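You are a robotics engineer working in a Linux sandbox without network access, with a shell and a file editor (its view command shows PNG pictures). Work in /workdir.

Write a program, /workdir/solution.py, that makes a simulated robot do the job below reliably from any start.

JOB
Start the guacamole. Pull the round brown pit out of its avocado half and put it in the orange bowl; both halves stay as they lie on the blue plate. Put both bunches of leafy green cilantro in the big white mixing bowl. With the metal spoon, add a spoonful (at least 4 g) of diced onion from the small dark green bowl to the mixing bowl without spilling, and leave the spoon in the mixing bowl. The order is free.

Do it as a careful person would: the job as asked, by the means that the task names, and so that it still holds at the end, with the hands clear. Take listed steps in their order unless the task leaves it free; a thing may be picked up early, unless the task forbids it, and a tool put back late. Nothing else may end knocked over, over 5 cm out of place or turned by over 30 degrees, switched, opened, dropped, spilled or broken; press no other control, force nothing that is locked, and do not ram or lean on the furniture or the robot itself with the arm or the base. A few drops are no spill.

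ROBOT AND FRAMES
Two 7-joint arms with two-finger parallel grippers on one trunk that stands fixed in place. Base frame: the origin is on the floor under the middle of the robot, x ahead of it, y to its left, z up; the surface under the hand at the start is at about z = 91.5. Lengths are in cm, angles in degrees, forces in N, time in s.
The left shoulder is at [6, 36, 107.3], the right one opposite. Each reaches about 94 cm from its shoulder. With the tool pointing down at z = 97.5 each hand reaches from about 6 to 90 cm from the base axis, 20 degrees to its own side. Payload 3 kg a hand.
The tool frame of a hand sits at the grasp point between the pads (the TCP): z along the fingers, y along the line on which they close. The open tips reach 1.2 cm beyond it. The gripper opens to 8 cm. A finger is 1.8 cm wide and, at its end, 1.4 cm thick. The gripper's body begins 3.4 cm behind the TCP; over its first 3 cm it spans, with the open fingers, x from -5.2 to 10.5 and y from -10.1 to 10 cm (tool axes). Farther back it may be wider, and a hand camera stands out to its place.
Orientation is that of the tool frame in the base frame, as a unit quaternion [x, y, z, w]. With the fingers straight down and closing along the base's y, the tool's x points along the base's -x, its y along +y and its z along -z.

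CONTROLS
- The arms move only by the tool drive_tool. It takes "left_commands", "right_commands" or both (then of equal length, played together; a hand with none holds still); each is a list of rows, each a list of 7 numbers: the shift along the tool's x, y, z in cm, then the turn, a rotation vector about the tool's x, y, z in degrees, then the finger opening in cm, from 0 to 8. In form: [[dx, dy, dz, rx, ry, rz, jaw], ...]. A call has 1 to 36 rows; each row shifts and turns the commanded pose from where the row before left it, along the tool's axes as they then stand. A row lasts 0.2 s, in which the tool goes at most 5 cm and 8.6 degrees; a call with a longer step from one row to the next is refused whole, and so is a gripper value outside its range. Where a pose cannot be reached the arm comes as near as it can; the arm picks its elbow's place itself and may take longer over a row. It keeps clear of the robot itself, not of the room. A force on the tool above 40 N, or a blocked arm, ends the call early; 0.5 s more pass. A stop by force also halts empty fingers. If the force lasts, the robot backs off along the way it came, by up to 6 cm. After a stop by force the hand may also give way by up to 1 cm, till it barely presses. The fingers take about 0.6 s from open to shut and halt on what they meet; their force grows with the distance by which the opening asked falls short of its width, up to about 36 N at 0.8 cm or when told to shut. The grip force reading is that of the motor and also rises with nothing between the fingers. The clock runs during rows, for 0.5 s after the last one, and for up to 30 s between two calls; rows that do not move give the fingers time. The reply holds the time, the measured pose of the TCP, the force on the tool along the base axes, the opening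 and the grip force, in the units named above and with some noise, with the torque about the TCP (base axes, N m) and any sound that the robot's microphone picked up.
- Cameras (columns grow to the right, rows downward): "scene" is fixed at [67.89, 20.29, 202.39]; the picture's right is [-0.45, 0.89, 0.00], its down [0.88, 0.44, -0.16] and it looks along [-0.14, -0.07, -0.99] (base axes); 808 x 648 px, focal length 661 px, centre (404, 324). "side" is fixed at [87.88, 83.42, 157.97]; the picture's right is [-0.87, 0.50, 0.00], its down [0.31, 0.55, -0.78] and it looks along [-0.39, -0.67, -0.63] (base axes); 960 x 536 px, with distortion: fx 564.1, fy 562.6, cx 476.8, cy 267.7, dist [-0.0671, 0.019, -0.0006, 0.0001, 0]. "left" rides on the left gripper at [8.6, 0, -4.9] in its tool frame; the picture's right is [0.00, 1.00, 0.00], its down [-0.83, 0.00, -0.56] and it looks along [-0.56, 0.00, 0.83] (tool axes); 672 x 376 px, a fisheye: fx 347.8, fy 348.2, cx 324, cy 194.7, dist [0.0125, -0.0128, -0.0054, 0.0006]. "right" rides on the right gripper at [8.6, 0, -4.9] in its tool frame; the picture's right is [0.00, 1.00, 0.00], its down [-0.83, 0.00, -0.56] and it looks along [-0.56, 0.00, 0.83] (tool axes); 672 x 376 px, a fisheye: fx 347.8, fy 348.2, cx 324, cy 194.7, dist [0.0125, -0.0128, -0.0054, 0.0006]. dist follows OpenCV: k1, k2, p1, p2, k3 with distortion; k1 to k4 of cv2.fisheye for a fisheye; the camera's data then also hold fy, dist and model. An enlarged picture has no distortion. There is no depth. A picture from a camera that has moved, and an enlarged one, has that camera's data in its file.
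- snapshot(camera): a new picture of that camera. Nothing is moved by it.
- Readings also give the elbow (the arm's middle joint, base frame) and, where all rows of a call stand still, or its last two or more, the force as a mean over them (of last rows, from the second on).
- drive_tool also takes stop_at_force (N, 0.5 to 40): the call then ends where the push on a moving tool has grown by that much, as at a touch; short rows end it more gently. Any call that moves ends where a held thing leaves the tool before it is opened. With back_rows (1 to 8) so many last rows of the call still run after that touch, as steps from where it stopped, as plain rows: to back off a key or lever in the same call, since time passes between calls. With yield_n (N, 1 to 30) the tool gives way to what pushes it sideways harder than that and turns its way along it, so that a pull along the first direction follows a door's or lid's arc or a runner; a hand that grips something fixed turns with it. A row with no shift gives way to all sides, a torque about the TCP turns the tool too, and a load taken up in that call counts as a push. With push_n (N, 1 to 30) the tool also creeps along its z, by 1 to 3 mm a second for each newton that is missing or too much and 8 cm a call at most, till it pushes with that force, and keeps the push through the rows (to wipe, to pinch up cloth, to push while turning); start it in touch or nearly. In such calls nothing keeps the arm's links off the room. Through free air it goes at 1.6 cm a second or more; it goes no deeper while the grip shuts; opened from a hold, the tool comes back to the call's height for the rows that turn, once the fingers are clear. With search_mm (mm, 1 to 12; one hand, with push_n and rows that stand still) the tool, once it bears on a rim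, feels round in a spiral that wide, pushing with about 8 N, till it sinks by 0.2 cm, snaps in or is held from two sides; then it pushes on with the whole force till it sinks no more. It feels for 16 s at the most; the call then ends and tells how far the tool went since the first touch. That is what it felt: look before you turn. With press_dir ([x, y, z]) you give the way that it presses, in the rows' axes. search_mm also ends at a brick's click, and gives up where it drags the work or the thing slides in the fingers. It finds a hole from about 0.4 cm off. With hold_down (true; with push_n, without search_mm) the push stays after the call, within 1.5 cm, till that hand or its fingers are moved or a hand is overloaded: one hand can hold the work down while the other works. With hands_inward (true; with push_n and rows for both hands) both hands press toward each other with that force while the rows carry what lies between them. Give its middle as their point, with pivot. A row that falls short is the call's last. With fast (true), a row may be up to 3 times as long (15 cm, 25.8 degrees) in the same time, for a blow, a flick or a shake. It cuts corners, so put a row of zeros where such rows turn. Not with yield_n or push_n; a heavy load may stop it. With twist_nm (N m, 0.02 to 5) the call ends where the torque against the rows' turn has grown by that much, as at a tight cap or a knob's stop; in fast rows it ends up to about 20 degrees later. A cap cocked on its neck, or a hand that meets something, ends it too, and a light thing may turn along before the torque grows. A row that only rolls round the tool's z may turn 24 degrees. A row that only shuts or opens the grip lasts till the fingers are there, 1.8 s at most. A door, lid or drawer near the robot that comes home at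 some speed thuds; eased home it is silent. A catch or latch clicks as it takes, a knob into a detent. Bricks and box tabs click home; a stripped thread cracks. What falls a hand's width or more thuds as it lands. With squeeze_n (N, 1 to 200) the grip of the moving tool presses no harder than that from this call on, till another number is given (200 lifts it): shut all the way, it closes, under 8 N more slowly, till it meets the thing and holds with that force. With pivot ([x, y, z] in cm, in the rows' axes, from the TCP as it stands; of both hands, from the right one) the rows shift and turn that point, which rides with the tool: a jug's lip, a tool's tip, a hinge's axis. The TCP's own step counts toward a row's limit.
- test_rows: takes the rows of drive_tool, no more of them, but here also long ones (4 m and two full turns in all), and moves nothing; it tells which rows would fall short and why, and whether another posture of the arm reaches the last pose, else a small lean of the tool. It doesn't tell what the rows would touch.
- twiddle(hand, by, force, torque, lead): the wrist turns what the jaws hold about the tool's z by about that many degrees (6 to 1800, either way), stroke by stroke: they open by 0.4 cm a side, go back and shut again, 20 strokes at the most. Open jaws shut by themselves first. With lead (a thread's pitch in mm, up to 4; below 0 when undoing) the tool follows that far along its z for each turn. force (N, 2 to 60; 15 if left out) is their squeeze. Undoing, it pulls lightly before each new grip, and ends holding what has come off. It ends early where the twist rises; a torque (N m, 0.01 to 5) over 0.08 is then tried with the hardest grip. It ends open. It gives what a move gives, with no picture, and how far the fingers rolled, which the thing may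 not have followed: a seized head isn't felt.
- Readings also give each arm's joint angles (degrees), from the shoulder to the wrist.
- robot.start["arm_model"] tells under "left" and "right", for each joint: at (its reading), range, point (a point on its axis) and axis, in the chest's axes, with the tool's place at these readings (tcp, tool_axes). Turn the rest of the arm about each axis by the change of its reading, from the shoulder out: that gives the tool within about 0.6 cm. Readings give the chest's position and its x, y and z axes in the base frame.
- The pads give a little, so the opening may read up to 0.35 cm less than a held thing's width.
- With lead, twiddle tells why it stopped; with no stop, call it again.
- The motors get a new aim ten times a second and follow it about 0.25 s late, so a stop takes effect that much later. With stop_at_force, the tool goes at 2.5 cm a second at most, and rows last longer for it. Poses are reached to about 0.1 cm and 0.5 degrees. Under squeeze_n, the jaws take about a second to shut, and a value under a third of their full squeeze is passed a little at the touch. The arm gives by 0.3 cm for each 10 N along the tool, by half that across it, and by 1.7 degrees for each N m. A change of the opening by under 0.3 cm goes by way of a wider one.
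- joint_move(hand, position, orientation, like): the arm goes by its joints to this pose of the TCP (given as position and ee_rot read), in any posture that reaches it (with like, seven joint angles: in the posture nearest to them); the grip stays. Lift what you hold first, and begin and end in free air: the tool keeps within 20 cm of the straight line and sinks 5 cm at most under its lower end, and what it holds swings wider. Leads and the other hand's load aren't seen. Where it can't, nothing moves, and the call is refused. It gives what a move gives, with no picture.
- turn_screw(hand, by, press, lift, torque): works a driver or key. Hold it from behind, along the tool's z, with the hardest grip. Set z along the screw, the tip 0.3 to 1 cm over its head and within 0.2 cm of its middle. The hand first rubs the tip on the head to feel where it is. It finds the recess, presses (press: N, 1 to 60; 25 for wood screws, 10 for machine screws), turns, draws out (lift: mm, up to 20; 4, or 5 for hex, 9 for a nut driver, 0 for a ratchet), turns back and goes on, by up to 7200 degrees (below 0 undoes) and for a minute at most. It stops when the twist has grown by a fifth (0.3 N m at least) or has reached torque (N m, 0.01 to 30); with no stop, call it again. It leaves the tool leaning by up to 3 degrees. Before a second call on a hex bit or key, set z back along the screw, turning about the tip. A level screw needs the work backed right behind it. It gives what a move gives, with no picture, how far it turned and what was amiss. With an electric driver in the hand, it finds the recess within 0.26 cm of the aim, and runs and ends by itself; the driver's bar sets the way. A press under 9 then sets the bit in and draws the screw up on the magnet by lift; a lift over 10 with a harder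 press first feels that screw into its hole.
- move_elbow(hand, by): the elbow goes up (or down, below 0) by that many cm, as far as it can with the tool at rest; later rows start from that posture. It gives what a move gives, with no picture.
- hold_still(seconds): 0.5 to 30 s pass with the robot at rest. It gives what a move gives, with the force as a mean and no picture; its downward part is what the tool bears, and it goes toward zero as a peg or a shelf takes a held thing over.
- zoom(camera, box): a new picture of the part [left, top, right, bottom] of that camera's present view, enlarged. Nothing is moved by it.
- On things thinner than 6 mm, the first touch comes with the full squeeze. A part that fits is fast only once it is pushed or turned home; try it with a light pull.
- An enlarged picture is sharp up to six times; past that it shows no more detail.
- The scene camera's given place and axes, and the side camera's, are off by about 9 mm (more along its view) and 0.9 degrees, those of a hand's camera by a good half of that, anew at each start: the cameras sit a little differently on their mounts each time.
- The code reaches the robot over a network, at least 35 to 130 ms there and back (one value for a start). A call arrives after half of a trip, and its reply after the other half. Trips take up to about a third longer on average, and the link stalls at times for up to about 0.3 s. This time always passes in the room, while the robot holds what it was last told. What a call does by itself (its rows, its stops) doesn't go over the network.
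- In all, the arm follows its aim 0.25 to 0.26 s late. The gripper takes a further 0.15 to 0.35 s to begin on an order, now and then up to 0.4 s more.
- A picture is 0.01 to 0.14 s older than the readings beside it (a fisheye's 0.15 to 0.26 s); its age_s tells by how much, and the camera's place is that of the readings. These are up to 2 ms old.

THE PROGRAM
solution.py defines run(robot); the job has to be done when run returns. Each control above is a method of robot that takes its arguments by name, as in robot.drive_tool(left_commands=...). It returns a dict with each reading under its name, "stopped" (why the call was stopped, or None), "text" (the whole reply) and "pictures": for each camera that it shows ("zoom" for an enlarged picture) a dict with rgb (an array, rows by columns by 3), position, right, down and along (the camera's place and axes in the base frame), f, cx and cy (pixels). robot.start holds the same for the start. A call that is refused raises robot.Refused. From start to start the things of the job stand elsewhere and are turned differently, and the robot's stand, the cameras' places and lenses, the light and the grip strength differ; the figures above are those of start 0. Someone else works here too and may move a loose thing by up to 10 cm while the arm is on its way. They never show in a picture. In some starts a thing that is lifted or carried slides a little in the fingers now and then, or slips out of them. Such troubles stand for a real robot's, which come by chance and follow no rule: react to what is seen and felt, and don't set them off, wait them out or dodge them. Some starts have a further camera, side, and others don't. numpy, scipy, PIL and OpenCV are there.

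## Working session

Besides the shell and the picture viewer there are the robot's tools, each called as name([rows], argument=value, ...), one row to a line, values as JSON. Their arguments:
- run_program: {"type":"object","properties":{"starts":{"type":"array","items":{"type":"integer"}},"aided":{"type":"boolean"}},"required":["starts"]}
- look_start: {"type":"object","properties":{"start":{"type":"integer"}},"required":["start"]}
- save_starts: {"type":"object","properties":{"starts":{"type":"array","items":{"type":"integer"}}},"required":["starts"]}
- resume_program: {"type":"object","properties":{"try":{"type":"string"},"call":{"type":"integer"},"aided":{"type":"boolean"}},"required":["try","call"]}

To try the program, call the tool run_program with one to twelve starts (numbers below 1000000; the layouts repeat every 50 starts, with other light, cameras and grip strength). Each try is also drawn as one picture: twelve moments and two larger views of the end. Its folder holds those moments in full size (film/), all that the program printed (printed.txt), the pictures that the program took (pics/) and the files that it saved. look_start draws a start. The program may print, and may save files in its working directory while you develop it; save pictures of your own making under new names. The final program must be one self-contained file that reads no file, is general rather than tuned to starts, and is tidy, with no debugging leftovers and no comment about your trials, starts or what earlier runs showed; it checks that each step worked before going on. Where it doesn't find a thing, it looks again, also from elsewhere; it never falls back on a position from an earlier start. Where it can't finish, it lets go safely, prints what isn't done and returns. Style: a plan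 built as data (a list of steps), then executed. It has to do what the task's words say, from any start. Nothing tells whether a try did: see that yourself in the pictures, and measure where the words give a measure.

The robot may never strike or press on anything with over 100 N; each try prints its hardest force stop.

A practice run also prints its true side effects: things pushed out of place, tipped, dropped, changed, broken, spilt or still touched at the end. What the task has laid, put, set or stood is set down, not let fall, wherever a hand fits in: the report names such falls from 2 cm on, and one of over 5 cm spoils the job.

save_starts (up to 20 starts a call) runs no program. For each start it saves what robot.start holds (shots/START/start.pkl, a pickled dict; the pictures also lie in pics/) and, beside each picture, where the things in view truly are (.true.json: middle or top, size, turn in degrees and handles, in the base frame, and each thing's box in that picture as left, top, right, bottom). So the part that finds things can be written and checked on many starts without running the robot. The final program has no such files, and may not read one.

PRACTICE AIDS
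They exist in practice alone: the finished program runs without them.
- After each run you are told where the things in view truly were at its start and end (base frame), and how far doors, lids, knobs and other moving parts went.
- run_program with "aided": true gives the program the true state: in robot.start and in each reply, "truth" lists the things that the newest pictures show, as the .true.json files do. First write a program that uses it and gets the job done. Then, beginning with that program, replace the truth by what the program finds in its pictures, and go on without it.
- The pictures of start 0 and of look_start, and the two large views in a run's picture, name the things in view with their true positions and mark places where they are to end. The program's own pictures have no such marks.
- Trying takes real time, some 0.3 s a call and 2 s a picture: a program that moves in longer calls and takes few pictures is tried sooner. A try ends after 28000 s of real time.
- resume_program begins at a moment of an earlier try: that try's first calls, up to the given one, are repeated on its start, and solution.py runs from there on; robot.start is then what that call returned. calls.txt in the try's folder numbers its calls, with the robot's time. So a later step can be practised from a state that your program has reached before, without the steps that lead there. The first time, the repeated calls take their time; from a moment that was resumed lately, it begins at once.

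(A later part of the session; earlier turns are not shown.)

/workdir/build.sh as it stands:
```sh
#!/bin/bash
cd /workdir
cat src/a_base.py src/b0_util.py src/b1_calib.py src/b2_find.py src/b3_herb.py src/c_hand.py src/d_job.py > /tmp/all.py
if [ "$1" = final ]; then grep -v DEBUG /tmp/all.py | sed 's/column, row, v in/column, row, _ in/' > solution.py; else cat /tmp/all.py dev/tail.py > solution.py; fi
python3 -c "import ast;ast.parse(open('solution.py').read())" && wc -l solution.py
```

```bash
cd /workdir; cat src/c_hand.py; cat dev/tail.py dev/sum.py
```

```text
# ---------------------------------------------------------------- hands

# What a hand carries: the least width at which the fingers still hold it, how high it travels,
# how many cm a row, and how far it sticks out ahead.
Load = namedtuple("Load", "name least lane pace length", defaults=[0.0])
EMPTY = Load(None, np.inf, COUNTER + 18, 4.0)
PIT = Load("pit", 1.6, COUNTER + 13, 2.5)
LEVEL_SPOON = Load("spoon", 0.12, COUNTER + 9.5, 2.5)
BARE_SPOON = Load("spoon", 0.12, COUNTER + 14, 2.5, 12.5)
FULL_SPOON = Load("spoon", 0.12, COUNTER + 11, 1.2, 12.5)
BUNCH = Load("cilantro", 2.5, COUNTER + 18, 2.5)


class Hand:
    """One arm with its gripper and camera. Poses are (position, yaw, tilt), see tool_axes."""

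    def __init__(self, robot, side):
        self.robot, self.side = robot, side
        self.sign = 1 if side == "left" else -1
        self.shoulder = (np.array(robot.start["chest position"], float)
                         + robot.start["arm_model"][side]["point"][0])
        self.reply = robot.start
        self.position, self.axes = self.measured()
        self.jaw = 8.0
        self.load, self.source = EMPTY, None
        self.mount, self.balance, self.picture = None, np.ones(3), None

    def reading(self, name):
        return self.reply[f"{self.side}_{name}"]

    def measured(self):
        return (np.array(self.reading("position"), float),
                Rotation.from_quat(self.reading("ee_rot")).as_matrix())

    @property
    def width(self):
        return self.reading("gripper_width")

    @property
    def tilt(self):
        return np.degrees(np.arcsin(self.axes[2, 0]))

    @property
    def yaw(self):
        """The present yaw, counted through whole turns of the wrist."""
        rough = self.outward(self.position) + self.sign * (self.reading("joint angles")[6] + 180)
        return rough + wrap(bearing(self.axes[:, 1]) + 90 - rough)

    @property
    def twist(self):
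        """How far the upper arm is turned about its own length."""
        return abs(self.reading("joint angles")[2])

    @property
    def lane(self):
        """The height at which the hand and its load pass over everything on the counter."""
        return self.load.lane + self.load.length * np.sin(np.radians(max(SPOON_TILT - self.tilt, 0)))

    def outward(self, point):
        return bearing(point - self.shoulder)

    def wound(self, point, yaw, tilt):
        """The nearest yaw within the wrist's range at that point, counted through whole turns."""
        low, high = -22 + 0.45 * max(tilt, 0), 292 + 0.9 * max(tilt, 0)
        split = (low + high) / 2 - 180
        turn = (self.sign * (yaw - self.outward(point)) - split) % 360 + split
        return self.outward(point) + self.sign * np.clip(turn, low, high)

    def can_turn_to(self, point, yaw):
        """Whether the wrist can take that yaw at the point, at any tilt."""
        return (self.sign * (yaw - self.outward(point)) + 3) % 360 < 290

    def reaches(self, position, yaw, tilt):
        way = position - self.shoulder
        along = way @ tool_axes(yaw, tilt)[:, 2]
        return np.hypot(along - WRIST, np.sqrt(way @ way - along ** 2) - 8.8) < ARM_REACH

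    def within_reach(self, position, yaw, tilt):
        """The position, drawn toward the shoulder as far as that pose needs."""
        nearer = [position - heading(self.outward(position)) * cm for cm in np.arange(0, 30, 0.5)]
        return next((p for p in nearer if self.reaches(p, yaw, tilt)), position)

    def least_tilt(self, position, yaw):
        return next((tilt for tilt in range(50) if self.reaches(position, yaw, tilt)), 50)

    def short_steps(self, path):
        """The path, with every step cut to what a row can do."""
        steps, (position, frame) = [], (self.position, self.axes)
        for goal, goal_frame in path:
            turn = Rotation.from_matrix(frame.T @ goal_frame).as_rotvec()
            parts = 1 + int(max(np.linalg.norm(goal - position) / 4.9,
                                np.degrees(np.linalg.norm(turn)) / 8.5))
            steps += [(position + (goal - position) * f, frame @ Rotation.from_rotvec(turn * f).as_matrix())
                      for f in np.arange(1, parts + 1) / parts]
            position, frame = goal, goal_frame
        return steps

    def rows(self, path):
        rows, position, frame = [], self.position, self.axes
        for goal, goal_frame in path:
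            turn = Rotation.from_matrix(frame.T @ goal_frame).as_rotvec(degrees=True)
            rows.append([float(v) for v in (*(frame.T @ (goal - position)), *turn, self.jaw)])
            position, frame = goal, goal_frame
        return rows

    def follow(self, path, **options):
        """Drives through (position, axes) poses. Returns True if a touch asked for ended it."""
        path = self.short_steps(path)
        for first in range(0, len(path), 36):
            part = path[first:first + 36]
            self.reply = self.robot.drive_tool(**{f"{self.side}_commands": self.rows(part)},
                                               **options)
            self.position, self.axes = part[-1]
            stopped = self.reply["stopped"]
            short = any("out of reach" in key for key in self.reply)
            if stopped or short:
                self.position, self.axes = self.measured()
            if stopped and "as much as was asked" in stopped:
                return True
            if stopped:
                raise Failed(f"the {self.side} hand {stopped}")
            if short and np.linalg.norm(self.position - part[-1][0]) > 1:
                raise Failed(f"the {self.side} hand can't reach {np.round(part[-1][0])}")
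        return False

    def line(self, goal, yaw, tilt, pace):
        start, first_yaw, first_tilt = self.position, self.yaw, self.tilt
        turn = np.hypot(yaw - first_yaw, tilt - first_tilt)
        rows = max(np.linalg.norm(goal - start) / pace, turn / min(7.5, 3 * pace))
        return [(start + (goal - start) * f,
                 tool_axes(first_yaw + (yaw - first_yaw) * f, first_tilt + (tilt - first_tilt) * f))
                for f in ramp(rows)]

    def move(self, goal, yaw=None, tilt=None, pace=None, **options):
        """A straight move. Returns True if a touch asked for ended it."""
        tilt = self.tilt if tilt is None else tilt
        yaw = self.yaw if yaw is None else self.wound(goal, yaw, tilt)
        return self.follow(self.line(goal, yaw, tilt, pace or self.load.pace), **options)

    def rise(self, z):
        if z > self.position[2] + 0.5:
            self.move(self.within_reach(at_height(self.position, z), self.yaw, self.tilt))

    def raise_elbow(self):
        """Swings the elbow back up where the moves have let it drift aside."""
        line = self.position - WRIST * self.axes[:, 2] - self.shoulder
        out, top = [way - line * (way @ line) / (line @ line)
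                    for way in (self.reading("elbow") - self.shoulder, up(1))]
        highest = np.linalg.norm(out) * np.linalg.norm(top)
        if out[2] < 0.8 * highest - 1:
            with suppress(self.robot.Refused):
                self.reply = self.robot.move_elbow(hand=self.side, by=float(0.97 * highest - out[2]))

    def travel(self, goal, yaw, tilt):
        """A move that passes over everything on the counter."""
        yaw, above = self.wound(goal, yaw, tilt), goal
        if apart(goal, self.position) > 3 or abs(yaw - self.yaw) > 15:
            self.rise(self.lane)
            self.raise_elbow()
            above = self.within_reach(at_height(goal, max(goal[2], self.load.lane)), yaw, tilt)
        path = self.line(above, yaw, tilt, self.load.pace)
        path += [(above + (goal - above) * f, path[-1][1])
                 for f in ramp(np.linalg.norm(goal - above) / self.load.pace)]
        self.follow(path + path[-1:])

    def settle(self):
        """Takes out what is left between the commanded and the measured pose."""
        goal = self.position, self.axes
        self.position, self.axes = self.measured()
        self.follow([goal, goal])

    def lower(self, z, force, pace=0.4):
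        """Goes straight down to z or until it touches. Returns True at a touch."""
        return self.move(at_height(self.position, z), pace=pace, stop_at_force=force)

    def wait(self):
        self.reply = self.robot.hold_still(seconds=1.5)

    def open(self, jaw=8.0):
        self.jaw, self.load = min(jaw, 8.0), EMPTY
        self.follow([(self.position, self.axes)])

    def grip(self, load, narrowest, widest, force=200):
        """Shuts the fingers and checks by their width that they hold the load."""
        was, self.jaw = self.jaw, 0.0
        for _ in range(4):
            before = self.width
            with suppress(Failed):
                self.follow([(self.position, self.axes)], squeeze_n=force)
                if abs(self.width - before) < 0.1:
                    break
        if not narrowest < self.width < widest:
            width = self.width
            self.open(was)
            raise Failed(f"the fingers shut to {width:.1f} cm on the {load.name}")
        self.load, self.source = load, (self.position, self.yaw, self.tilt, self.width)

    def holds(self):
        return self.width > self.load.least

    def check_hold(self):
        if not self.holds():
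            raise Failed(f"the {self.load.name} is no longer in the fingers")

    def put_back(self):
        """Sets what it holds down where it was taken."""
        position, yaw, tilt, width = self.source
        self.travel(position + up(6), yaw, tilt)
        self.lower(position[2], 3)
        self.open(width + 1.0)

    def park(self):
        """Takes the hand out of the way and gives the arm its plain posture back."""
        spot = self.shoulder + [29, 12 * self.sign, 19]
        if np.linalg.norm(spot - self.position) > 1:
            self.travel(spot, 180, 0)
        if self.twist > 8:
            with suppress(self.robot.Refused):
                self.reply = self.robot.joint_move(
                    hand=self.side, position=self.position.tolist(), like=PARKED_JOINTS,
                    orientation=Rotation.from_matrix(self.axes).as_quat().tolist())

    def view_pose(self, target, yaw, tilt, distance):
        """The pose from which the camera looks at the target from that distance."""
        sight = tool_axes(yaw, tilt - CAMERA_TILT)[:, 2]
        position = target - sight * distance - tool_axes(yaw, tilt) @ CAMERA_AT
        return self.within_reach(position, yaw, tilt), yaw, tilt

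    def aim(self, *view):
        self.travel(*self.view_pose(*view))

    def corrected(self, data):
        picture = Picture({**data, "rgb": np.uint8(np.minimum(data["rgb"] * self.balance, 255))})
        if self.mount is not None:
            frame = self.measured()[1]
            picture.position += frame @ self.mount[:3]
            picture.axes = Rotation.from_rotvec(frame @ self.mount[3:]).as_matrix() @ picture.axes
        return picture

    def look(self):
        self.picture = self.corrected(self.robot.snapshot(camera=self.side)["pictures"][self.side])
        return self.picture

    def look_closely(self, point, reach):
        """An enlarged picture of what lies within reach cm of the point."""
        wide = self.picture
        half = min(180, wide.focal[0] * reach / np.linalg.norm(point - wide.position))
        middle = np.clip(wide.project(point), half, np.array(wide.rgb.shape[1::-1]) - half)
        box = [int(v) for v in (*(middle - half), *(middle + half))]
        return self.corrected(self.robot.zoom(camera=self.side, box=box)["pictures"]["zoom"])




# ---- development only: records pictures and notes
import pickle, sys as _sys
np.set_printoptions(precision=2, suppress=True, linewidth=200)
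DEBUG = []
def _log(*a): print(*a, file=open('log.txt', 'a'))
class _Rec:
    def __init__(s, robot): s.r = robot; s.start = robot.start; s.Refused = robot.Refused; s.T = {}; s.n = 0; s.read = robot.start; s.job = None; s.calls = 0
    def __getattr__(s, k):
        f = getattr(s.r, k)
        def call(**kw):
            r = f(**kw); s.calls += 1
            fr = _sys._getframe(1); names = []; hand = None
            while fr:
                me = fr.f_locals.get('self')
                if isinstance(me, Job): s.job = me
                if isinstance(me, Hand) and hand is None: hand = me
                if isinstance(me, (Job, Hand)): names.append(fr.f_code.co_name)
                fr = fr.f_back
            if 'left_position' in r: s.read = r
            T = r.get('truth') or []
            if isinstance(T, dict): T = T['things']
            if k in ('snapshot', 'zoom'):
                new = {}
                for t in T: new.setdefault(t['name'], []).append(t)
                s.T.update(new); s.n += 1; p = list(r['pictures'].values())[0]
                tag = '-'.join([n for n in names[::-1] if n not in ('look', 'sight', 'approach', 'wide_views', 'hold_spoon_over')][:2])
                pickle.dump({'pic': {**p, 'rgb': cv2.imencode('.png', p['rgb'])[1]}, 'cam': kw['camera'], 'T': dict(s.T), 'mount': hand.mount if hand else None,
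                             'read': {a: b for a, b in s.read.items() if a.startswith(('left_', 'right_'))}}, open(f'v{s.n:02d}_{tag}.pk', 'wb'))
                _log(f'#{s.calls} v{s.n:02d}', tag)
            elif hand:
                g = lambda n: r[f'{hand.side}_{n}']
                _log(f'#{s.calls}', r['time_s'], '<'.join(n for n in names if n != 'follow'), np.array(g('position')), 'w', g('gripper_width'), 'F', g('force'), np.round(g('joint angles')).astype(int), r['stopped'] or '', [(a, r[a]) for a in r if 'reach' in a or 'sound' in a or 'heard' in a] or '')
            return r
        return call
_NAMES = {'pit': 'avocado pit', 'onion bowl': 'onion prep bowl', 'orange bowl': 'serving bowl', 'cilantro': 'cilantro bunch'}
def DEBUG_NOTE(job, name, value):
    T = job.robot.T.get(_NAMES.get(name, name))
    extra = ''
    if T and isinstance(value, Found):
        t = min(T, key=lambda t: apart(t['centre'], value.centre)); extra = f"err {(value.centre - t['centre'])[:2]} yaw {t['yaw']}"
    _log('    NOTE', name, value, extra, DEBUG[-1:] ); DEBUG.clear()
_run = run
def run(robot):
    _run(_Rec(robot))
import sys,re,glob
# compact view of a run's log: python3 dev/sum.py RUN_DIR [regex] [width]
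pat=sys.argv[2] if len(sys.argv)>2 else '.'; w=int(sys.argv[3]) if len(sys.argv)>3 else 170
for r in sorted(glob.glob('/workdir/runs/'+sys.argv[1])):
    print('==',r.split('/')[-1])
    last=''
    for l in open(r+'/log.txt'):
        m=re.match(r'#(\d+) (v\d+)',l)
        if m: last=m.group(2); continue
        l=re.sub(r'np\.(float|int)\d+','',l); l=l.replace('Found(centre=array','').replace('array','').replace('    NOTE',' '+last)
        l=re.sub(r'stopped in row (\d+) \(\w+ hand\): the force on the tool changed.*',r'TOUCH',l)
        l=re.sub(r'(\d\.\d\d)\d+',r'\1',l); l=re.sub(r' +',' ',l); l=l.replace('[ ','[').replace('(','').replace(')','').rstrip()
        if re.search(pat,l): print(l[:w])
```

```bash
cd /workdir; for s in 36 37 38 42; do echo "--- $s"; cat runs/038_start$s/printed.txt | cut -c1-220; done; python3 dev/sum.py '038_start*' ' (grip|roll|onion area) |grip<take_spoon' 150
```

```text
--- 36
Trouble with the second bunch of cilantro in the mixing bowl: the mixing bowl isn't where it was.
Trouble with the second bunch of cilantro in the mixing bowl: the mixing bowl isn't where it was.
Trouble with the second bunch of cilantro in the mixing bowl: the mixing bowl isn't where it was.
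Every step is done and checked.
--- 37
Trouble with a spoonful of onion and the spoon in the mixing bowl: the left hand stopped in row 1 (left hand): the held thing left the tool; the commanded pose is now the measured one.
Every step is done and checked.
--- 38
Trouble with a spoonful of onion and the spoon in the mixing bowl: the fingers shut to 0.2 cm on the spoon.
Trouble with a spoonful of onion and the spoon in the mixing bowl: the fingers shut to 0.2 cm on the spoon.
Every step is done and checked.
--- 42
Trouble with a spoonful of onion and the spoon in the mixing bowl: the spoon isn't firm in the fingers.
Trouble with a spoonful of onion and the spoon in the mixing bowl: the spoon isn't firm in the fingers.
Trouble with a spoonful of onion and the spoon in the mixing bowl: the left hand stopped in row 3 (left hand): the held thing left the tool; the commanded pose is now the measured one.
Trouble with a spoonful of onion and the spoon in the mixing bowl: the left hand stopped in row 1 (left hand): the held thing left the tool; the commanded pose is now the measured one.
Every step is done and checked.
== 038_start34
 v16 roll -0.50 [[-0. , -0.08, 0.36, 0.81, -0.5 ], 0.64]
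#54 104.3 grip<take_spoon [46.4 27.23 93.12] w 0.87 F [-1.0, 0.3, -0.6] [-30 -2 31 144 40 59 42]
#55 105.1 grip<take_spoon [46.4 27.23 93.12] w 0.87 F [0.0, -0.3, 0.2] [-30 -2 31 144 40 59 42]
 v17 grip Seatslide=0.03, sag=-0.24, across=0.03, roll=0.25 [[0.03, -0.25, 0.04, 0.25], 0.73]
 v21 onion area 12.78 []
 v22 grip Seatslide=0.06, sag=-0.71, across=0.02, roll=0.31 [[0.06, -0.71, 0.02, 0.31], 0.73]
== 038_start35
 v16 roll -0.55 [[-0.15, -0.22, 0.56, 1.58, -0.56], 0.60]
#54 107.0 grip<take_spoon [46.88 23.58 93.04] w 0.85 F [0.3, -0.5, 1.1] [-16 -4 23 147 51 50 49]
#55 107.8 grip<take_spoon [46.88 23.58 93.04] w 0.85 F [0.9, 1.0, 1.1] [-16 -4 23 147 51 51 49]
 v17 grip Seatslide=-0.15, sag=-1.35, across=-0.09, roll=-1.92 [[-0.16, -1.35, -0.1 , -1.93], 0.76]
 v21 onion area 17.26 []
 v22 grip Seatslide=-0.10, sag=-1.70, across=-0.06, roll=-0.03 [[-0.1 , -1.71, -0.06, -0.03], 0.74]
== 038_start36
 v17 roll -0.64 [[-0.16, 0. , 0.55, 0.01, -0.64], 0.74]
#68 134.8 grip<take_spoon [40.66 7.97 93.04] w 0.85 F [-0.7, -0.8, 0.4] [12 5 38 137 -40 62 -40]
#69 135.5 grip<take_spoon [40.66 7.97 93.04] w 0.85 F [0.5, 0.9, 0.8] [12 5 38 137 -40 62 -40]
 v18 grip Seatslide=-0.09, sag=-0.42, across=0.02, roll=0.91 [[-0.1 , -0.43, 0.02, 0.92], 0.78]
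 v22 onion area 12.12 []
 v23 grip Seatslide=-0.20, sag=0.00, across=0.08, roll=0.74 [[-0.21, 0. , 0.08, 0.75], 0.74]
== 038_start37
 v17 roll -1.47 [[-0.2 , -0.18, 0.65, 1.74, -1.47], 0.59]
#67 130.8 grip<take_spoon [49.01 17.42 93.03] w 1.01 F [-0.8, 0.5, 4.0] [-15 1 30 142 51 46 56]
#68 131.6 grip<take_spoon [49.01 17.42 93.03] w 1.01 F [-0.6, -0.1, 3.1] [-15 1 30 142 51 46 56]
 v23 roll 0.25 [[-0.13, 0.04, 0.4 , 0.12, 0.26], 0.72]
#101 207.4 grip<take_spoon [47.52 8.61 93.15] w 0.98 F [0.4, 0.0, 0.7] [25 15 18 122 -34 71 -34]
#102 208.2 grip<take_spoon [47.52 8.61 93.15] w 0.98 F [0.4, -0.1, 0.0] [25 15 18 122 -34 71 -34]
 v24 grip Seatslide=1.54, sag=4.63, across=-0.00, roll=3.56 [[1.54, 4.64, -0. , 3.56], 0.70]
 v28 onion area 14.02 []
 v29 grip Seatslide=-2.42, sag=2.42, across=-0.10, roll=21.40 [[-2.43, 2.42, -0.11, 21.41], 0.42]
== 038_start38
 v19 roll -0.30 [[-0.22, 0.02, 0.59, -0.4 , -0.3 ], 0.53]
#77 172.6 grip<take_spoon [43.92 10.69 93.02] w 0.24 F [-0.2, 0.3, -0.3] [-43 -22 76 152 92 39 68]
#78 173.4 grip<take_spoon [43.92 10.69 93.02] w 0.24 F [0.5, 0.6, 0.0] [-43 -22 76 152 92 39 68]
#79 174.6 open<grip<take_spoon [43.92 10.69 93.03] w 3.02 F [-0.2, 0.3, 0.4] [-43 -22 76 152 92 39 68]
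 v24 roll -0.61 [[-0.07, 0.04, 0.53, -0.1 , -0.61], 0.59]
#95 210.2 grip<take_spoon [44.02 10.64 93.14] w 0.21 F [-0.2, -1.0, 0.7] [72 -2 -46 163 -24 -18 -170]
#96 211.0 grip<take_spoon [44.02 10.64 93.14] w 0.21 F [0.6, -0.2, 1.5] [72 -2 -46 163 -24 -18 -170]
#97 212.2 open<grip<take_spoon [44.02 10.64 93.13] w 3.05 F [-0.2, -0.2, 0.6] [72 -2 -46 163 -24 -18 -170]
 v29 roll 2.55 [[-0.15, 0.03, 0.71, -0.91, 2.56], 0.55]
#115 260.5 grip<take_spoon [44.33 10.38 93.2 ] w 0.89 F [0.5, 0.1, 0.3] [-8 -6 43 151 83 23 70]
#116 261.3 grip<take_spoon [44.33 10.38 93.2 ] w 0.89 F [0.2, 0.6, -0.1] [-8 -6 43 151 83 23 70]
 v30 grip Seatslide=-0.14, sag=-2.30, across=-0.01, roll=8.86 [[-0.15, -2.3 , -0.02, 8.87], 0.64]
 v34 onion area 18.13 []
 v35 grip Seatslide=-0.03, sag=-1.69, across=-0.00, roll=6.02 [[-0.04, -1.7 , -0. , 6.02], 0.66]
== 038_start39
 v17 roll 0.22 [[0.01, -0.07, 0.42, -0.2 , 0.22], 0.55]
#67 132.4 grip<take_spoon [48.58 16.58 93.23] w 0.88 F [0.2, 1.4, 0.1] [-23 0 39 144 55 44 58]
#68 133.1 grip<take_spoon [48.58 16.59 93.23] w 0.88 F [-0.3, 1.1, 0.0] [-23 0 39 144 55 44 58]
 v18 grip Seatslide=0.06, sag=0.18, across=-0.11, roll=-4.46 [[0.06, 0.19, -0.12, -4.47], 0.67]
 v22 onion area 14.13 []
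 v23 grip Seatslide=0.11, sag=1.63, across=-0.09, roll=-3.04 [[0.11, 1.64, -0.09, -3.04], 0.73]
== 038_start40
 v16 roll -1.08 [[-0.08, -0.02, 0.47, -0.52, -1.08], 0.63]
#54 110.1 grip<take_spoon [43.83 25.06 93.02] w 0.88 F [-0.5, -0.1, 0.3] [-23 -11 28 154 58 50 49]
#55 111.0 grip<take_spoon [43.83 25.06 93.02] w 0.88 F [-0.6, 0.0, -0.5] [-23 -11 28 154 58 50 49]
 v17 grip Seatslide=0.12, sag=-1.38, across=0.02, roll=-3.82 [[0.13, -1.39, 0.02, -3.83], 0.75]
 v21 onion area 18.03 []
 v22 grip Seatslide=0.15, sag=-1.14, across=0.02, roll=-2.02 [[0.16, -1.15, 0.02, -2.02], 0.75]
== 038_start41
 v17 roll 15.89 [[0.1 , -0.07, 0.18, 0.65, 15.9 ], 0.63]
#72 141.3 grip<take_spoon [48.4 11.81 93.44] w 0.87 F [0.0, -0.1, 3.9] [-9 28 51 113 -36 88 -32]
#73 142.0 grip<take_spoon [48.4 11.81 93.44] w 0.87 F [0.2, -0.4, 3.4] [-9 28 51 113 -36 88 -32]
 v19 grip Seatslide=0.58, sag=1.32, across=0.06, roll=4.32 [[0.58, 1.32, 0.07, 4.32], 0.71]
 v23 onion area 14.94 []
 v24 grip Seatslide=0.61, sag=1.76, across=0.09, roll=3.79 [[0.61, 1.76, 0.1 , 3.8 ], 0.68]
== 038_start42
 v16 roll -14.64 [[-0.1 , -0.32, 0.36, 2.73, -14.65], 0.51]
#56 109.5 grip<take_spoon [43.19 26.55 93.42] w 0.79 F [-0.5, 0.4, 5.1] [-33 -12 35 154 56 56 65]
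#57 110.3 grip<take_spoon [43.19 26.55 93.42] w 0.79 F [-1.3, -0.2, 4.4] [-33 -12 35 154 56 56 65]
 v17 grip Seatslide=0.20, sag=0.92, across=-0.08, roll=9.91 [[0.2 , 0.93, -0.08, 9.91], 0.66]
 v21 roll -5.71 [[0.04, 0.05, 0.22, -0.49, -5.72], 0.48]
#81 180.4 grip<take_spoon [43.44 26.45 93.11] w 0.82 F [0.8, 0.3, 0.4] [-8 -15 16 161 67 39 57]
#82 181.2 grip<take_spoon [43.44 26.45 93.11] w 0.82 F [0.5, -0.4, 0.6] [-8 -15 16 161 67 39 57]
 v22 grip Seatslide=-0.13, sag=0.10, across=-0.01, roll=-18.38 [[-0.13, 0.11, -0.02, -18.38], 0.75]
 v26 roll -14.34 [[-0.02, 0.07, 0.28, -0.23, -14.35], 0.54]
#109 254.4 grip<take_spoon [43.93 26.41 93.66] w 0.84 F [-0.8, 0.7, 0.2] [-9 -5 11 147 40 61 60]
#110 255.2 grip<take_spoon [43.93 26.41 93.66] w 0.84 F [-0.7, 0.4, -0.1] [-9 -5 11 147 40 61 60]
 v31 roll 13.26 [[-0.06, -0.35, 0.34, 2.52, 13.26], 0.62]
#132 303.7 grip<take_spoon [43.16 27.36 93.47] w 0.87 F [-0.7, -0.2, 3.1] [-8 -14 10 158 59 47 32]
#133 304.4 grip<take_spoon [43.16 27.36 93.47] w 0.87 F [-0.4, 0.4, 3.3] [-8 -14 10 158 59 47 32]
 v36 roll 4.59 [[-0.21, -0.04, 0.68, 0.2 , 4.59], 0.67]
#165 378.2 grip<take_spoon [42.56 26.4 93.05] w 0.89 F [0.4, 0.8, 0.3] [6 -8 21 151 -37 56 -43]
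#166 379.0 grip<take_spoon [42.56 26.4 93.05] w 0.89 F [-0.7, 0.4, 0.8] [6 -8 21 151 -37 56 -43]
 v37 grip Seatslide=-0.08, sag=-2.00, across=-0.04, roll=-0.17 [[-0.08, -2.01, -0.04, -0.17], 0.73]
 v41 onion area 13.13 []
 v42 grip Seatslide=-0.20, sag=-0.98, across=-0.02, roll=2.39 [[-0.2 , -0.98, -0.03, 2.4 ], 0.74]
== 038_start43
 v16 roll -2.94 [[-0.37, -0.05, 0.64, 0.33, -2.95], 0.59]
#54 105.4 grip<take_spoon [48.88 20.54 93.13] w 0.87 F [0.2, 0.1, 0.6] [-9 -2 21 146 56 44 56]
#55 106.2 grip<take_spoon [48.88 20.54 93.13] w 0.87 F [0.1, -0.2, -0.5] [-9 -2 21 146 56 44 56]
 v17 grip Seatslide=-0.33, sag=-1.37, across=0.09, roll=0.18 [[-0.33, -1.37, 0.09, 0.18], 0.73]
 v21 onion area 9.93 []
 v22 grip Seatslide=-0.37, sag=-3.77, across=0.05, roll=-1.42 [[-0.37, -3.78, 0.06, -1.42], 0.73]
 v26 onion area 12.82 []
 v27 grip Seatslide=-0.36, sag=-6.32, across=0.04, roll=-0.94 [[-0.37, -6.32, 0.05, -0.94], 0.67]
== 038_start44
 v16 roll 1.18 [[-0.1 , -0.28, 0.63, -2.35, 1.19], 0.54]
#54 105.0 grip<take_spoon [49.15 20.82 93.09] w 0.88 F [-0.7, 0.6, 0.5] [-17 -2 28 146 58 43 57]
#55 105.8 grip<take_spoon [49.15 20.82 93.09] w 0.88 F [0.3, -0.3, 0.6] [-17 -2 28 146 58 43 57]
 v17 grip Seatslide=-0.13, sag=-2.01, across=-0.01, roll=-2.51 [[-0.14, -2.02, -0.02, -2.52], 0.73]
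 v21 onion area 15.32 []
 v22 grip Seatslide=-0.09, sag=-3.09, across=0.03, roll=1.09 [[-0.09, -3.09, 0.04, 1.09], 0.71]
== 038_start45
 v16 roll -1.48 [[-0.23, -0.27, 0.51, 2.61, -1.49], 0.58]
#54 108.7 grip<take_spoon [49.28 25.86 93.09] w 0.87 F [0.2, -0.5, -0.1] [-23 -2 26 145 51 49 52]
#55 109.5 grip<take_spoon [49.28 25.86 93.09] w 0.87 F [0.4, -0.1, -0.1] [-23 -2 26 145 51 49 52]
 v17 grip Seatslide=-0.13, sag=-1.47, across=0.01, roll=1.13 [[-0.13, -1.48, 0.01, 1.14], 0.71]
 v21 onion area 15.63 []
 v22 grip Seatslide=-0.12, sag=-2.11, across=-0.02, roll=-0.44 [[-0.12, -2.11, -0.03, -0.45], 0.76]
```

```bash
cd /workdir; python3 dev/sum.py '038_start38' '.' 175 | sed -n '50,135p'; ls runs/038_start38 | head -60
```

```text
 v15 spoon [45.53, 8.29, 91.5 ], yaw=110.53 [0.66]
#49 95.0 move<rise<travel<approach<hover_over_spoon<take_spoon [46.6 8.73 109.51] w 2.99 F [-0.9, 0.6, 0.7] [4 10 39 103 -21 101 -22]
#50 96.6 travel<approach<hover_over_spoon<take_spoon [46.5 5.48 105.06] w 2.99 F [-0.4, -0.5, -0.9] [6 18 42 102 -23 99 -16]
 v16 spoon [45.54, 8.24, 91.5 ], yaw=110.67 [0.65]
 v16 room [-1.18, -0.05, 1.38, 2.75] []
#52 99.3 move<rise<travel<turn_spoon_round<take_spoon [46.49 5.45 109.49] w 2.99 F [-0.3, -0.5, -0.1] [6 16 42 98 -22 104 -18]
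#53 102.3 travel<turn_spoon_round<take_spoon [45.14 9.02 104.55] w 2.99 F [-1.0, -0.7, 0.6] [-2 -13 35 135 9 56 -41]
#54 103.9 travel<poise_over_spoon<turn_spoon_round<take_spoon [45.26 9.05 99.15] w 2.99 F [-0.1, -0.7, 0.5] [-2 -8 36 138 6 48 -39]
#55 105.0 settle<poise_over_spoon<turn_spoon_round<take_spoon [45.25 8.98 99.16] w 2.99 F [-0.5, 0.2, 0.5] [-2 -7 36 138 6 48 -39]
#56 108.3 move<lower<lower_onto_spoon<turn_spoon_round<take_spoon [45.29 9. 93.82] w 2.99 F [0.0, 0.5, -0.4] [-2 0 37 141 0 40 -35]
#57 109.7 grip<turn_spoon_round<take_spoon [45.31 9.03 93.71] w 0.54 F [0.3, -0.6, -0.4] [-2 0 37 141 0 40 -35]
#58 110.5 grip<turn_spoon_round<take_spoon [45.31 9.03 93.71] w 0.54 F [0.0, -0.1, -0.3] [-2 0 37 141 0 40 -35]
#59 112.1 move<rise<travel<turn_spoon_round<take_spoon [45.3 8.99 100.97] w 0.54 F [0.4, -0.6, -0.7] [-1 -9 35 137 7 51 -40]
#60 118.8 travel<turn_spoon_round<take_spoon [45.79 7.49 96.6 ] w 0.54 F [-0.6, -0.4, 0.2] [13 -2 22 137 1 44 -202]
#61 121.9 move<lower<turn_spoon_round<take_spoon [45.86 7.54 93.83] w 0.54 F [-0.5, -0.9, -0.7] [13 2 22 138 -1 40 -201]
#62 123.1 open<turn_spoon_round<take_spoon [45.87 7.54 93.83] w 2.95 F [-0.3, -0.1, -1.1] [13 2 22 138 -1 40 -201]
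#63 125.1 move<rise<travel<approach<hover_over_spoon<take_spoon [45.85 7.46 109.43] w 2.95 F [-0.1, 0.0, -0.5] [10 -12 25 127 5 64 -206]
#64 132.9 travel<approach<hover_over_spoon<take_spoon [44.97 10.01 109.45] w 2.95 F [0.3, 0.3, 0.1] [-22 -5 47 118 21 86 37]
#65 137.1 travel<approach<hover_over_spoon<take_spoon [44.47 11.03 105. ] w 2.95 F [0.5, -0.4, 0.1] [-26 -37 52 150 74 54 88]
 v17 spoon [45.22, 8.05, 91.5 ], yaw=306.49 [0.47]
#67 139.9 move<rise<travel<approach<hover_over_spoon<take_spoon [44.5 11.12 109.39] w 2.95 F [-0.4, 0.3, -0.6] [-26 -41 47 147 70 60 92]
#68 147.8 travel<approach<hover_over_spoon<take_spoon [43.69 10.56 109.41] w 2.95 F [0.1, 0.7, -0.5] [-1 -27 42 142 -20 52 -92]
#69 151.6 travel<approach<hover_over_spoon<take_spoon [43.5 10.42 105.04] w 2.95 F [0.2, -0.5, 0.4] [47 -26 -16 162 -7 9 -183]
 v18 spoon [45.53, 8.05, 91.5 ], yaw=303.19 [0.49]
#71 154.3 move<rise<travel<poise_over_spoon<take_spoon [43.45 10.42 109.55] w 2.95 F [1.0, 0.6, 0.7] [47 -32 -14 158 -8 18 -182]
#72 162.1 travel<poise_over_spoon<take_spoon [43.94 10.53 109.44] w 2.95 F [-0.6, 0.0, -0.5] [-29 -7 49 121 32 89 43]
#73 166.3 travel<poise_over_spoon<take_spoon [44.01 10.44 98.63] w 2.95 F [-0.2, -0.6, -0.4] [-34 -32 64 152 84 49 78]
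#74 167.3 settle<poise_over_spoon<take_spoon [43.97 10.64 98.56] w 2.95 F [0.1, -0.1, -0.2] [-34 -32 64 152 85 48 77]
 v19 roll -0.30 [[-0.22, 0.02, 0.59, -0.4 , -0.3 ], 0.53]
#76 171.2 move<lower<lower_onto_spoon<take_spoon [43.91 10.69 93.03] w 2.95 F [-0.5, 0.3, 0.5] [-43 -22 76 152 92 39 68]
#77 172.6 grip<take_spoon [43.92 10.69 93.02] w 0.24 F [-0.2, 0.3, -0.3] [-43 -22 76 152 92 39 68]
#78 173.4 grip<take_spoon [43.92 10.69 93.02] w 0.24 F [0.5, 0.6, 0.0] [-43 -22 76 152 92 39 68]
#79 174.6 open<grip<take_spoon [43.92 10.69 93.03] w 3.02 F [-0.2, 0.3, 0.4] [-43 -22 76 152 92 39 68]
#80 176.7 wait<free_hand [43.92 10.69 93.03] w 3.02 F [0.1, 0.5, 0.8] [-43 -22 76 152 92 39 68]
#81 177.9 open<free_hand [43.92 10.69 93.03] w 4.53 F [0.7, -0.4, -0.5] [-43 -22 76 152 92 39 68]
#82 180.1 move<rise<free_hand [43.8 10.64 109.58] w 4.53 F [0.5, -0.8, -0.3] [-28 -44 49 147 72 63 91]
#83 184.9 travel<park<wide_views<survey<take_spoon [35.05 47.93 126.19] w 4.53 F [0.0, -0.3, -0.1] [-23 -42 0 129 0 94 -23]
 v20 spoon [45.89, 11.31, 91.5 ], yaw=315.19 [0.57]
#85 195.4 travel<approach<look_down_on<take_spoon [54.09 12.67 110.65] w 4.53 F [-0.5, 0.0, -0.6] [29 -16 -4 143 -19 20 -154]
 v21 onion bowl [58.34, 11.45, 91.5 ], yaw=0.0 [0.79]
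#87 198.1 travel<approach<hover_over_spoon<take_spoon [43.88 13.49 105.09] w 3.05 F [-0.2, -0.4, -0.3] [44 -29 -17 164 -11 9 -181]
 v22 spoon [46.09, 8.42, 91.5 ], yaw=312.61 [0.54]
#89 200.8 travel<approach<hover_over_spoon<take_spoon [44.11 10.63 105.02] w 3.05 F [-0.1, -0.7, 0.0] [48 -25 -17 161 -10 8 -181]
 v23 spoon [46.07, 8.38, 91.5 ], yaw=312.76 [0.52]
 v23 room [5.21, 6.70, -4.30, -4.30] []
#91 204.1 travel<poise_over_spoon<take_spoon [44.05 10.64 98.55] w 3.05 F [-0.2, -0.1, 0.3] [53 -14 -23 164 -9 -5 -182]
#92 205.1 settle<poise_over_spoon<take_spoon [44.08 10.62 98.65] w 3.05 F [0.4, 0.1, -0.4] [53 -14 -23 164 -10 -5 -182]
 v24 roll -0.61 [[-0.07, 0.04, 0.53, -0.1 , -0.61], 0.59]
#94 209.1 move<lower<lower_onto_spoon<take_spoon [44.14 10.64 93.11] w 3.05 F [-0.5, -0.5, -0.2] [72 -2 -46 163 -24 -17 -169]
#95 210.2 grip<take_spoon [44.02 10.64 93.14] w 0.21 F [-0.2, -1.0, 0.7] [72 -2 -46 163 -24 -18 -170]
#96 211.0 grip<take_spoon [44.02 10.64 93.14] w 0.21 F [0.6, -0.2, 1.5] [72 -2 -46 163 -24 -18 -170]
#97 212.2 open<grip<take_spoon [44.02 10.64 93.13] w 3.05 F [-0.2, -0.2, 0.6] [72 -2 -46 163 -24 -18 -170]
#98 214.3 wait<free_hand [44.02 10.64 93.13] w 3.05 F [-0.2, -0.4, 0.9] [72 -2 -46 163 -24 -18 -170]
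#99 215.3 open<free_hand [44.02 10.64 93.13] w 4.52 F [-0.3, 1.3, 0.5] [72 -2 -46 163 -24 -18 -170]
#100 217.5 move<rise<free_hand [44.01 10.7 109.51] w 4.52 F [0.0, -0.3, 0.1] [46 -31 -15 158 -9 17 -181]
#101 225.1 travel<park<wide_views<survey<take_spoon [35.06 48.01 126.37] w 4.52 F [-0.4, -0.5, 0.3] [-34 -43 7 128 5 94 -29]
 v25 spoon [45.48, 10.87, 91.5 ], yaw=293.26 [0.63]
#103 235.6 travel<approach<look_down_on<take_spoon [54.16 12.67 110.66] w 4.52 F [0.0, 0.3, -0.3] [19 -16 7 143 -13 20 -158]
 v26 onion bowl [58.32, 11.47, 91.5 ], yaw=0.0 [0.79]
#105 243.6 travel<approach<hover_over_spoon<take_spoon [46.08 13.52 109.69] w 3.04 F [0.3, -0.2, 0.3] [-10 -13 24 129 39 78 58]
#106 246.7 travel<approach<hover_over_spoon<take_spoon [44.35 13.64 105.14] w 3.04 F [-0.4, 0.1, -0.9] [-10 -31 35 153 66 44 91]
 v27 spoon [45.52, 7.49, 91.5 ], yaw=294.62 [0.60]
#108 249.5 move<rise<travel<approach<hover_over_spoon<take_spoon [44.25 13.75 109.64] w 3.04 F [0.0, 0.3, -0.3] [-12 -36 33 150 62 51 96]
#109 251.1 travel<approach<hover_over_spoon<take_spoon [44.24 10.3 105.07] w 3.04 F [0.2, 0.5, 0.3] [-10 -28 38 150 67 43 91]
 v28 spoon [45.46, 7.59, 91.5 ], yaw=295.27 [0.54]
 v28 room [1.80, 3.17, -1.34, -0.29] []
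#111 254.2 travel<poise_over_spoon<take_spoon [44.11 10.28 98.69] w 3.04 F [0.3, 0.4, -0.4] [-8 -18 42 152 75 33 81]
#112 255.3 settle<poise_over_spoon<take_spoon [44.25 10.29 98.58] w 3.04 F [0.6, 0.9, 0.3] [-9 -18 42 152 74 32 82]
 v29 roll 2.55 [[-0.15, 0.03, 0.71, -0.91, 2.56], 0.55]
#114 259.4 move<lower<lower_onto_spoon<take_spoon [44.33 10.37 93.19] w 3.04 F [0.7, 0.0, 0.7] [-8 -6 43 151 83 23 70]
#115 260.5 grip<take_spoon [44.33 10.38 93.2 ] w 0.89 F [0.5, 0.1, 0.3] [-8 -6 43 151 83 23 70]
#116 261.3 grip<take_spoon [44.33 10.38 93.2 ] w 0.89 F [0.2, 0.6, -0.1] [-8 -6 43 151 83 23 70]
#117 262.9 take_spoon [44.31 10.38 96.16] w 0.89 F [0.5, 0.2, -0.3] [-8 -13 42 152 77 28 77]
#118 264.9 move<rise<travel<approach<hold_spoon_over<measure_seat<add_onion [44.21 10.34 105.51] w 0.89 F [0.4, -0.3, -0.9] [-10 -29 38 150 65 44 92]
#119 272.7 travel<approach<hold_spoon_over<measure_seat<add_onion [68.77 10.92 105.76] w 0.89 F [-0.1, 0.0, -0.3] [-14 25 50 102 -60 63 -82]
#120 273.9 travel<approach<hold_spoon_over<measure_seat<add_onion [69.01 10.94 105.72] w 0.89 F [-0.1, 0.1, -0.2] [-15 25 50 102 -61 62 -83]
 v30 mixing bowl [77.03, 13.93, 91.5 ], yaw=0.0 [0.53]
 v30 grip Seatslide=-0.14, sag=-2.30, across=-0.01, roll=8.86 [[-0.15, -2.3 , -0.02, 8.87], 0.64]
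#122 279.0 travel<approach<hold_spoon_over<scoop<add_onion [50.25 14.76 105.88] w 0.89 F [-0.4, -0.2, 0.0] [-18 -21 49 141 -22 42 -98]
 v31 onion bowl [58.49, 11.34, 91.5 ], yaw=0.0 [0.73]
#124 281.2 move<sweep<scoop<add_onion [50.37 5.41 105.83] w 0.89 F [0.0, -0.9, 0.6] [-24 -7 66 128 -33 52 -83]
#125 285.0 sweep<scoop<add_onion [52.17 6.82 107.8 ] w 0.89 F [0.1, -0.3, 0.0] [-21 10 48 109 17 78 -122]
#126 292.0 sweep<scoop<add_onion [50.53 5.66 97.05] w 0.85 F [0.0, -0.3, -1.1] [-1 8 44 130 -56 52 -63]
#127 294.9 scoop<add_onion [50.55 5.51 97.07] w 0.88 F [-0.9, 0.4, -0.4] [0 8 43 130 -55 52 -63]
#128 297.3 move<scoop<add_onion [50.69 5.65 103.56] w 0.88 F [0.1, -0.8, -0.1] [-1 -1 44 129 -44 54 -74]
#129 302.1 travel<approach<hold_spoon_over<pour<add_onion [69.15 8.08 103.58] w 0.88 F [0.3, 0.2, -0.6] [-3 26 39 100 -60 60 -81]
calls.txt
film
film.png
log.txt
pics
printed.txt
solution.py
v01_find_things-survey.pk
v02_take_pit-use.pk
v03_take_pit-use.pk
v04_take_pit-use.pk
v05_take_pit-use.pk
v06_take_pit.pk
v07_take_pit.pk
v08_take_pit.pk
v09_take_pit.pk
v10_take_pit.pk
v11_put_pit.pk
v12_put_pit.pk
v13_pit_is_in_bowl-look_down_on.pk
v14_take_spoon-look_down_on.pk
v15_take_spoon-hover_over_spoon.pk
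v16_take_spoon-hover_over_spoon.pk
v17_take_spoon-hover_over_spoon.pk
v18_take_spoon-hover_over_spoon.pk
v19_take_spoon.pk
v20_take_spoon-survey.pk
v21_take_spoon-look_down_on.pk
v22_take_spoon-hover_over_spoon.pk
v23_take_spoon-hover_over_spoon.pk
v24_take_spoon.pk
v25_take_spoon-survey.pk
v26_take_spoon-look_down_on.pk
v27_take_spoon-hover_over_spoon.pk
v28_take_spoon-hover_over_spoon.pk
v29_take_spoon.pk
v30_add_onion-measure_seat.pk
v31_add_onion-scoop.pk
v32_add_onion-pour.pk
v33_add_onion-measure_onion.pk
v34_add_onion-measure_onion.pk
v35_leave_spoon-measure_seat.pk
v36_onion_and_spoon_are_in_bowl.pk
v37_take_bunch-survey.pk
v38_take_bunch-use.pk
v39_take_bunch-use.pk
v40_take_bunch-use.pk
v41_take_bunch-use.pk
v42_take_bunch.pk
v43_take_bunch.pk
v44_take_bunch.pk
v45_put_bunch.pk
v46_put_bunch-release_bunch.pk
v47_put_bunch-release_bunch.pk
v48_bunches_are_in_bowl.pk
v49_take_bunch-survey.pk
v50_take_bunch.pk
v51_take_bunch.pk
v52_take_bunch.pk
v53_put_bunch.pk
```

```bash
cd /workdir; cat dev/pk.py dev/env.py; cat dev/exp.sh
```

```text
import pickle,cv2,sys,glob,numpy as np
def ldpk(f):
    d=pickle.load(open(f,'rb')); d['pic']['rgb']=cv2.imdecode(d['pic']['rgb'],1); return d
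def sheet(ims,cols,w,out='/tmp/m.png',names=None):
    ims=[cv2.resize(np.ascontiguousarray(i),(w,int(i.shape[0]*w/i.shape[1])),interpolation=cv2.INTER_AREA if i.shape[1]>w else cv2.INTER_CUBIC) for i in ims]
    if names:
        for i,n in zip(ims,names): cv2.putText(i,n,(3,13),0,.45,(255,0,255),1)
    rows=[]
    for k in range(0,len(ims),cols):
        r=ims[k:k+cols]; h=max(i.shape[0] for i in r)
        r=[np.pad(i,((0,h-i.shape[0]),(0,0),(0,0))) for i in r]+[np.zeros((h,w,3),np.uint8)]*(cols-len(r))
        rows.append(np.hstack(r))
    cv2.imwrite(out,np.vstack(rows)[...,::-1])
if __name__=='__main__':
    fs=sys.argv[3:]; sheet([ldpk(f)['pic']['rgb'] for f in fs],int(sys.argv[1]),int(sys.argv[2]),names=[f.replace('runs/','').replace('_start',' s')[:-3] for f in fs])
import sys,glob,pickle,time,json
sys.path.insert(0,'/workdir/dev')
from pk import *
DEBUG=[]
for f in ['/workdir/src/a_base.py']+sorted(glob.glob('/workdir/src/b*.py')): exec(compile(open(f).read(),f,'exec'))
np.set_printoptions(precision=2,suppress=True,linewidth=200)
RUNS=sorted(glob.glob('/workdir/runs/02[01]_start*'))
def frame_of(d): return Rotation.from_quat(d['read'][d['cam']+'_ee_rot']).as_matrix()
def mounts(run):
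    f=run+'/mounts.pkl'
    try: return pickle.load(open(f,'rb'))
    except FileNotFoundError: pass
    M={}
    for side in('left','right'):
        fs=sorted(glob.glob(run+f'/v*_cal{side}?.pk'))
        if not fs: continue
        ds=[ldpk(x) for x in fs]; views=[(Picture(d['pic']),frame_of(d)) for d in ds]
        p=views[0][0]; spot=p.position+p.axes[:,2]*28
        t=time.time(); M[side]=camera_mount(views,spot); print(run[-12:],side,M[side]*[1,1,1,57.3,57.3,57.3] if M[side] is not None else None,DEBUG[-1],round(time.time()-t,1))
    pickle.dump(M,open(f,'wb')); return M
def pic(f):
    d=ldpk(f); P=Picture(d['pic'])
    if d['cam'] in('left','right'):
        m=d.get('mount')
        if m is None and 'mount' not in d: m=mounts(f.rsplit('/',1)[0]).get(d['cam'])
        if m is not None:
            F=frame_of(d); P.position+=F@m[:3]; P.axes=Rotation.from_rotvec(F@m[3:]).as_matrix()@P.axes
    return P,d
def files(tag,runs=None): return [f for r in (runs or RUNS) for f in sorted(glob.glob(f'{r}/v*_{tag}.pk'))]
def nm(f): return f.split('runs/')[1].replace('_start',' s')[:-3]
#!/bin/bash
# dev/exp.sh RUN EXPFILE : solution.py = program + experiment, with the mounts of that run
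cd /workdir; ./build.sh >/dev/null
python3 - "$1" >> solution.py <<'P'
import sys,glob,pickle
M={}
for f in sorted(glob.glob(f'/workdir/runs/{sys.argv[1]}/v*.pk')):
    d=pickle.load(open(f,'rb'))
    if d['mount'] is not None and d['cam'] in('left','right'): M[d['cam']]=[float(v) for v in d['mount']]
print('MOUNTS =',M)
print('''
def resumed(robot):
    robot = _Rec(robot); robot.start = dict(robot.start)
    robot.start.setdefault("arm_model", {s: {"point": [[6, 36 * k, 0]]} for s, k in (("left", 1), ("right", -1))})
    robot.start.setdefault("chest position", [0, 0, 107.3])
    job = Job(robot)
    for h in job.hands:
        if h.side in MOUNTS: h.mount = np.array(MOUNTS[h.side])
        h.jaw = min(8.0, h.width)
    return job
''')
P
cat "$2" >> solution.py
```

```bash
cd /workdir; r=runs/038_start38; python3 dev/pk.py 3 560 $r/v15*.pk $r/v17*.pk $r/v18*.pk $r/v19*.pk $r/v24*.pk $r/v29*.pk
```

```text
(no output)
```

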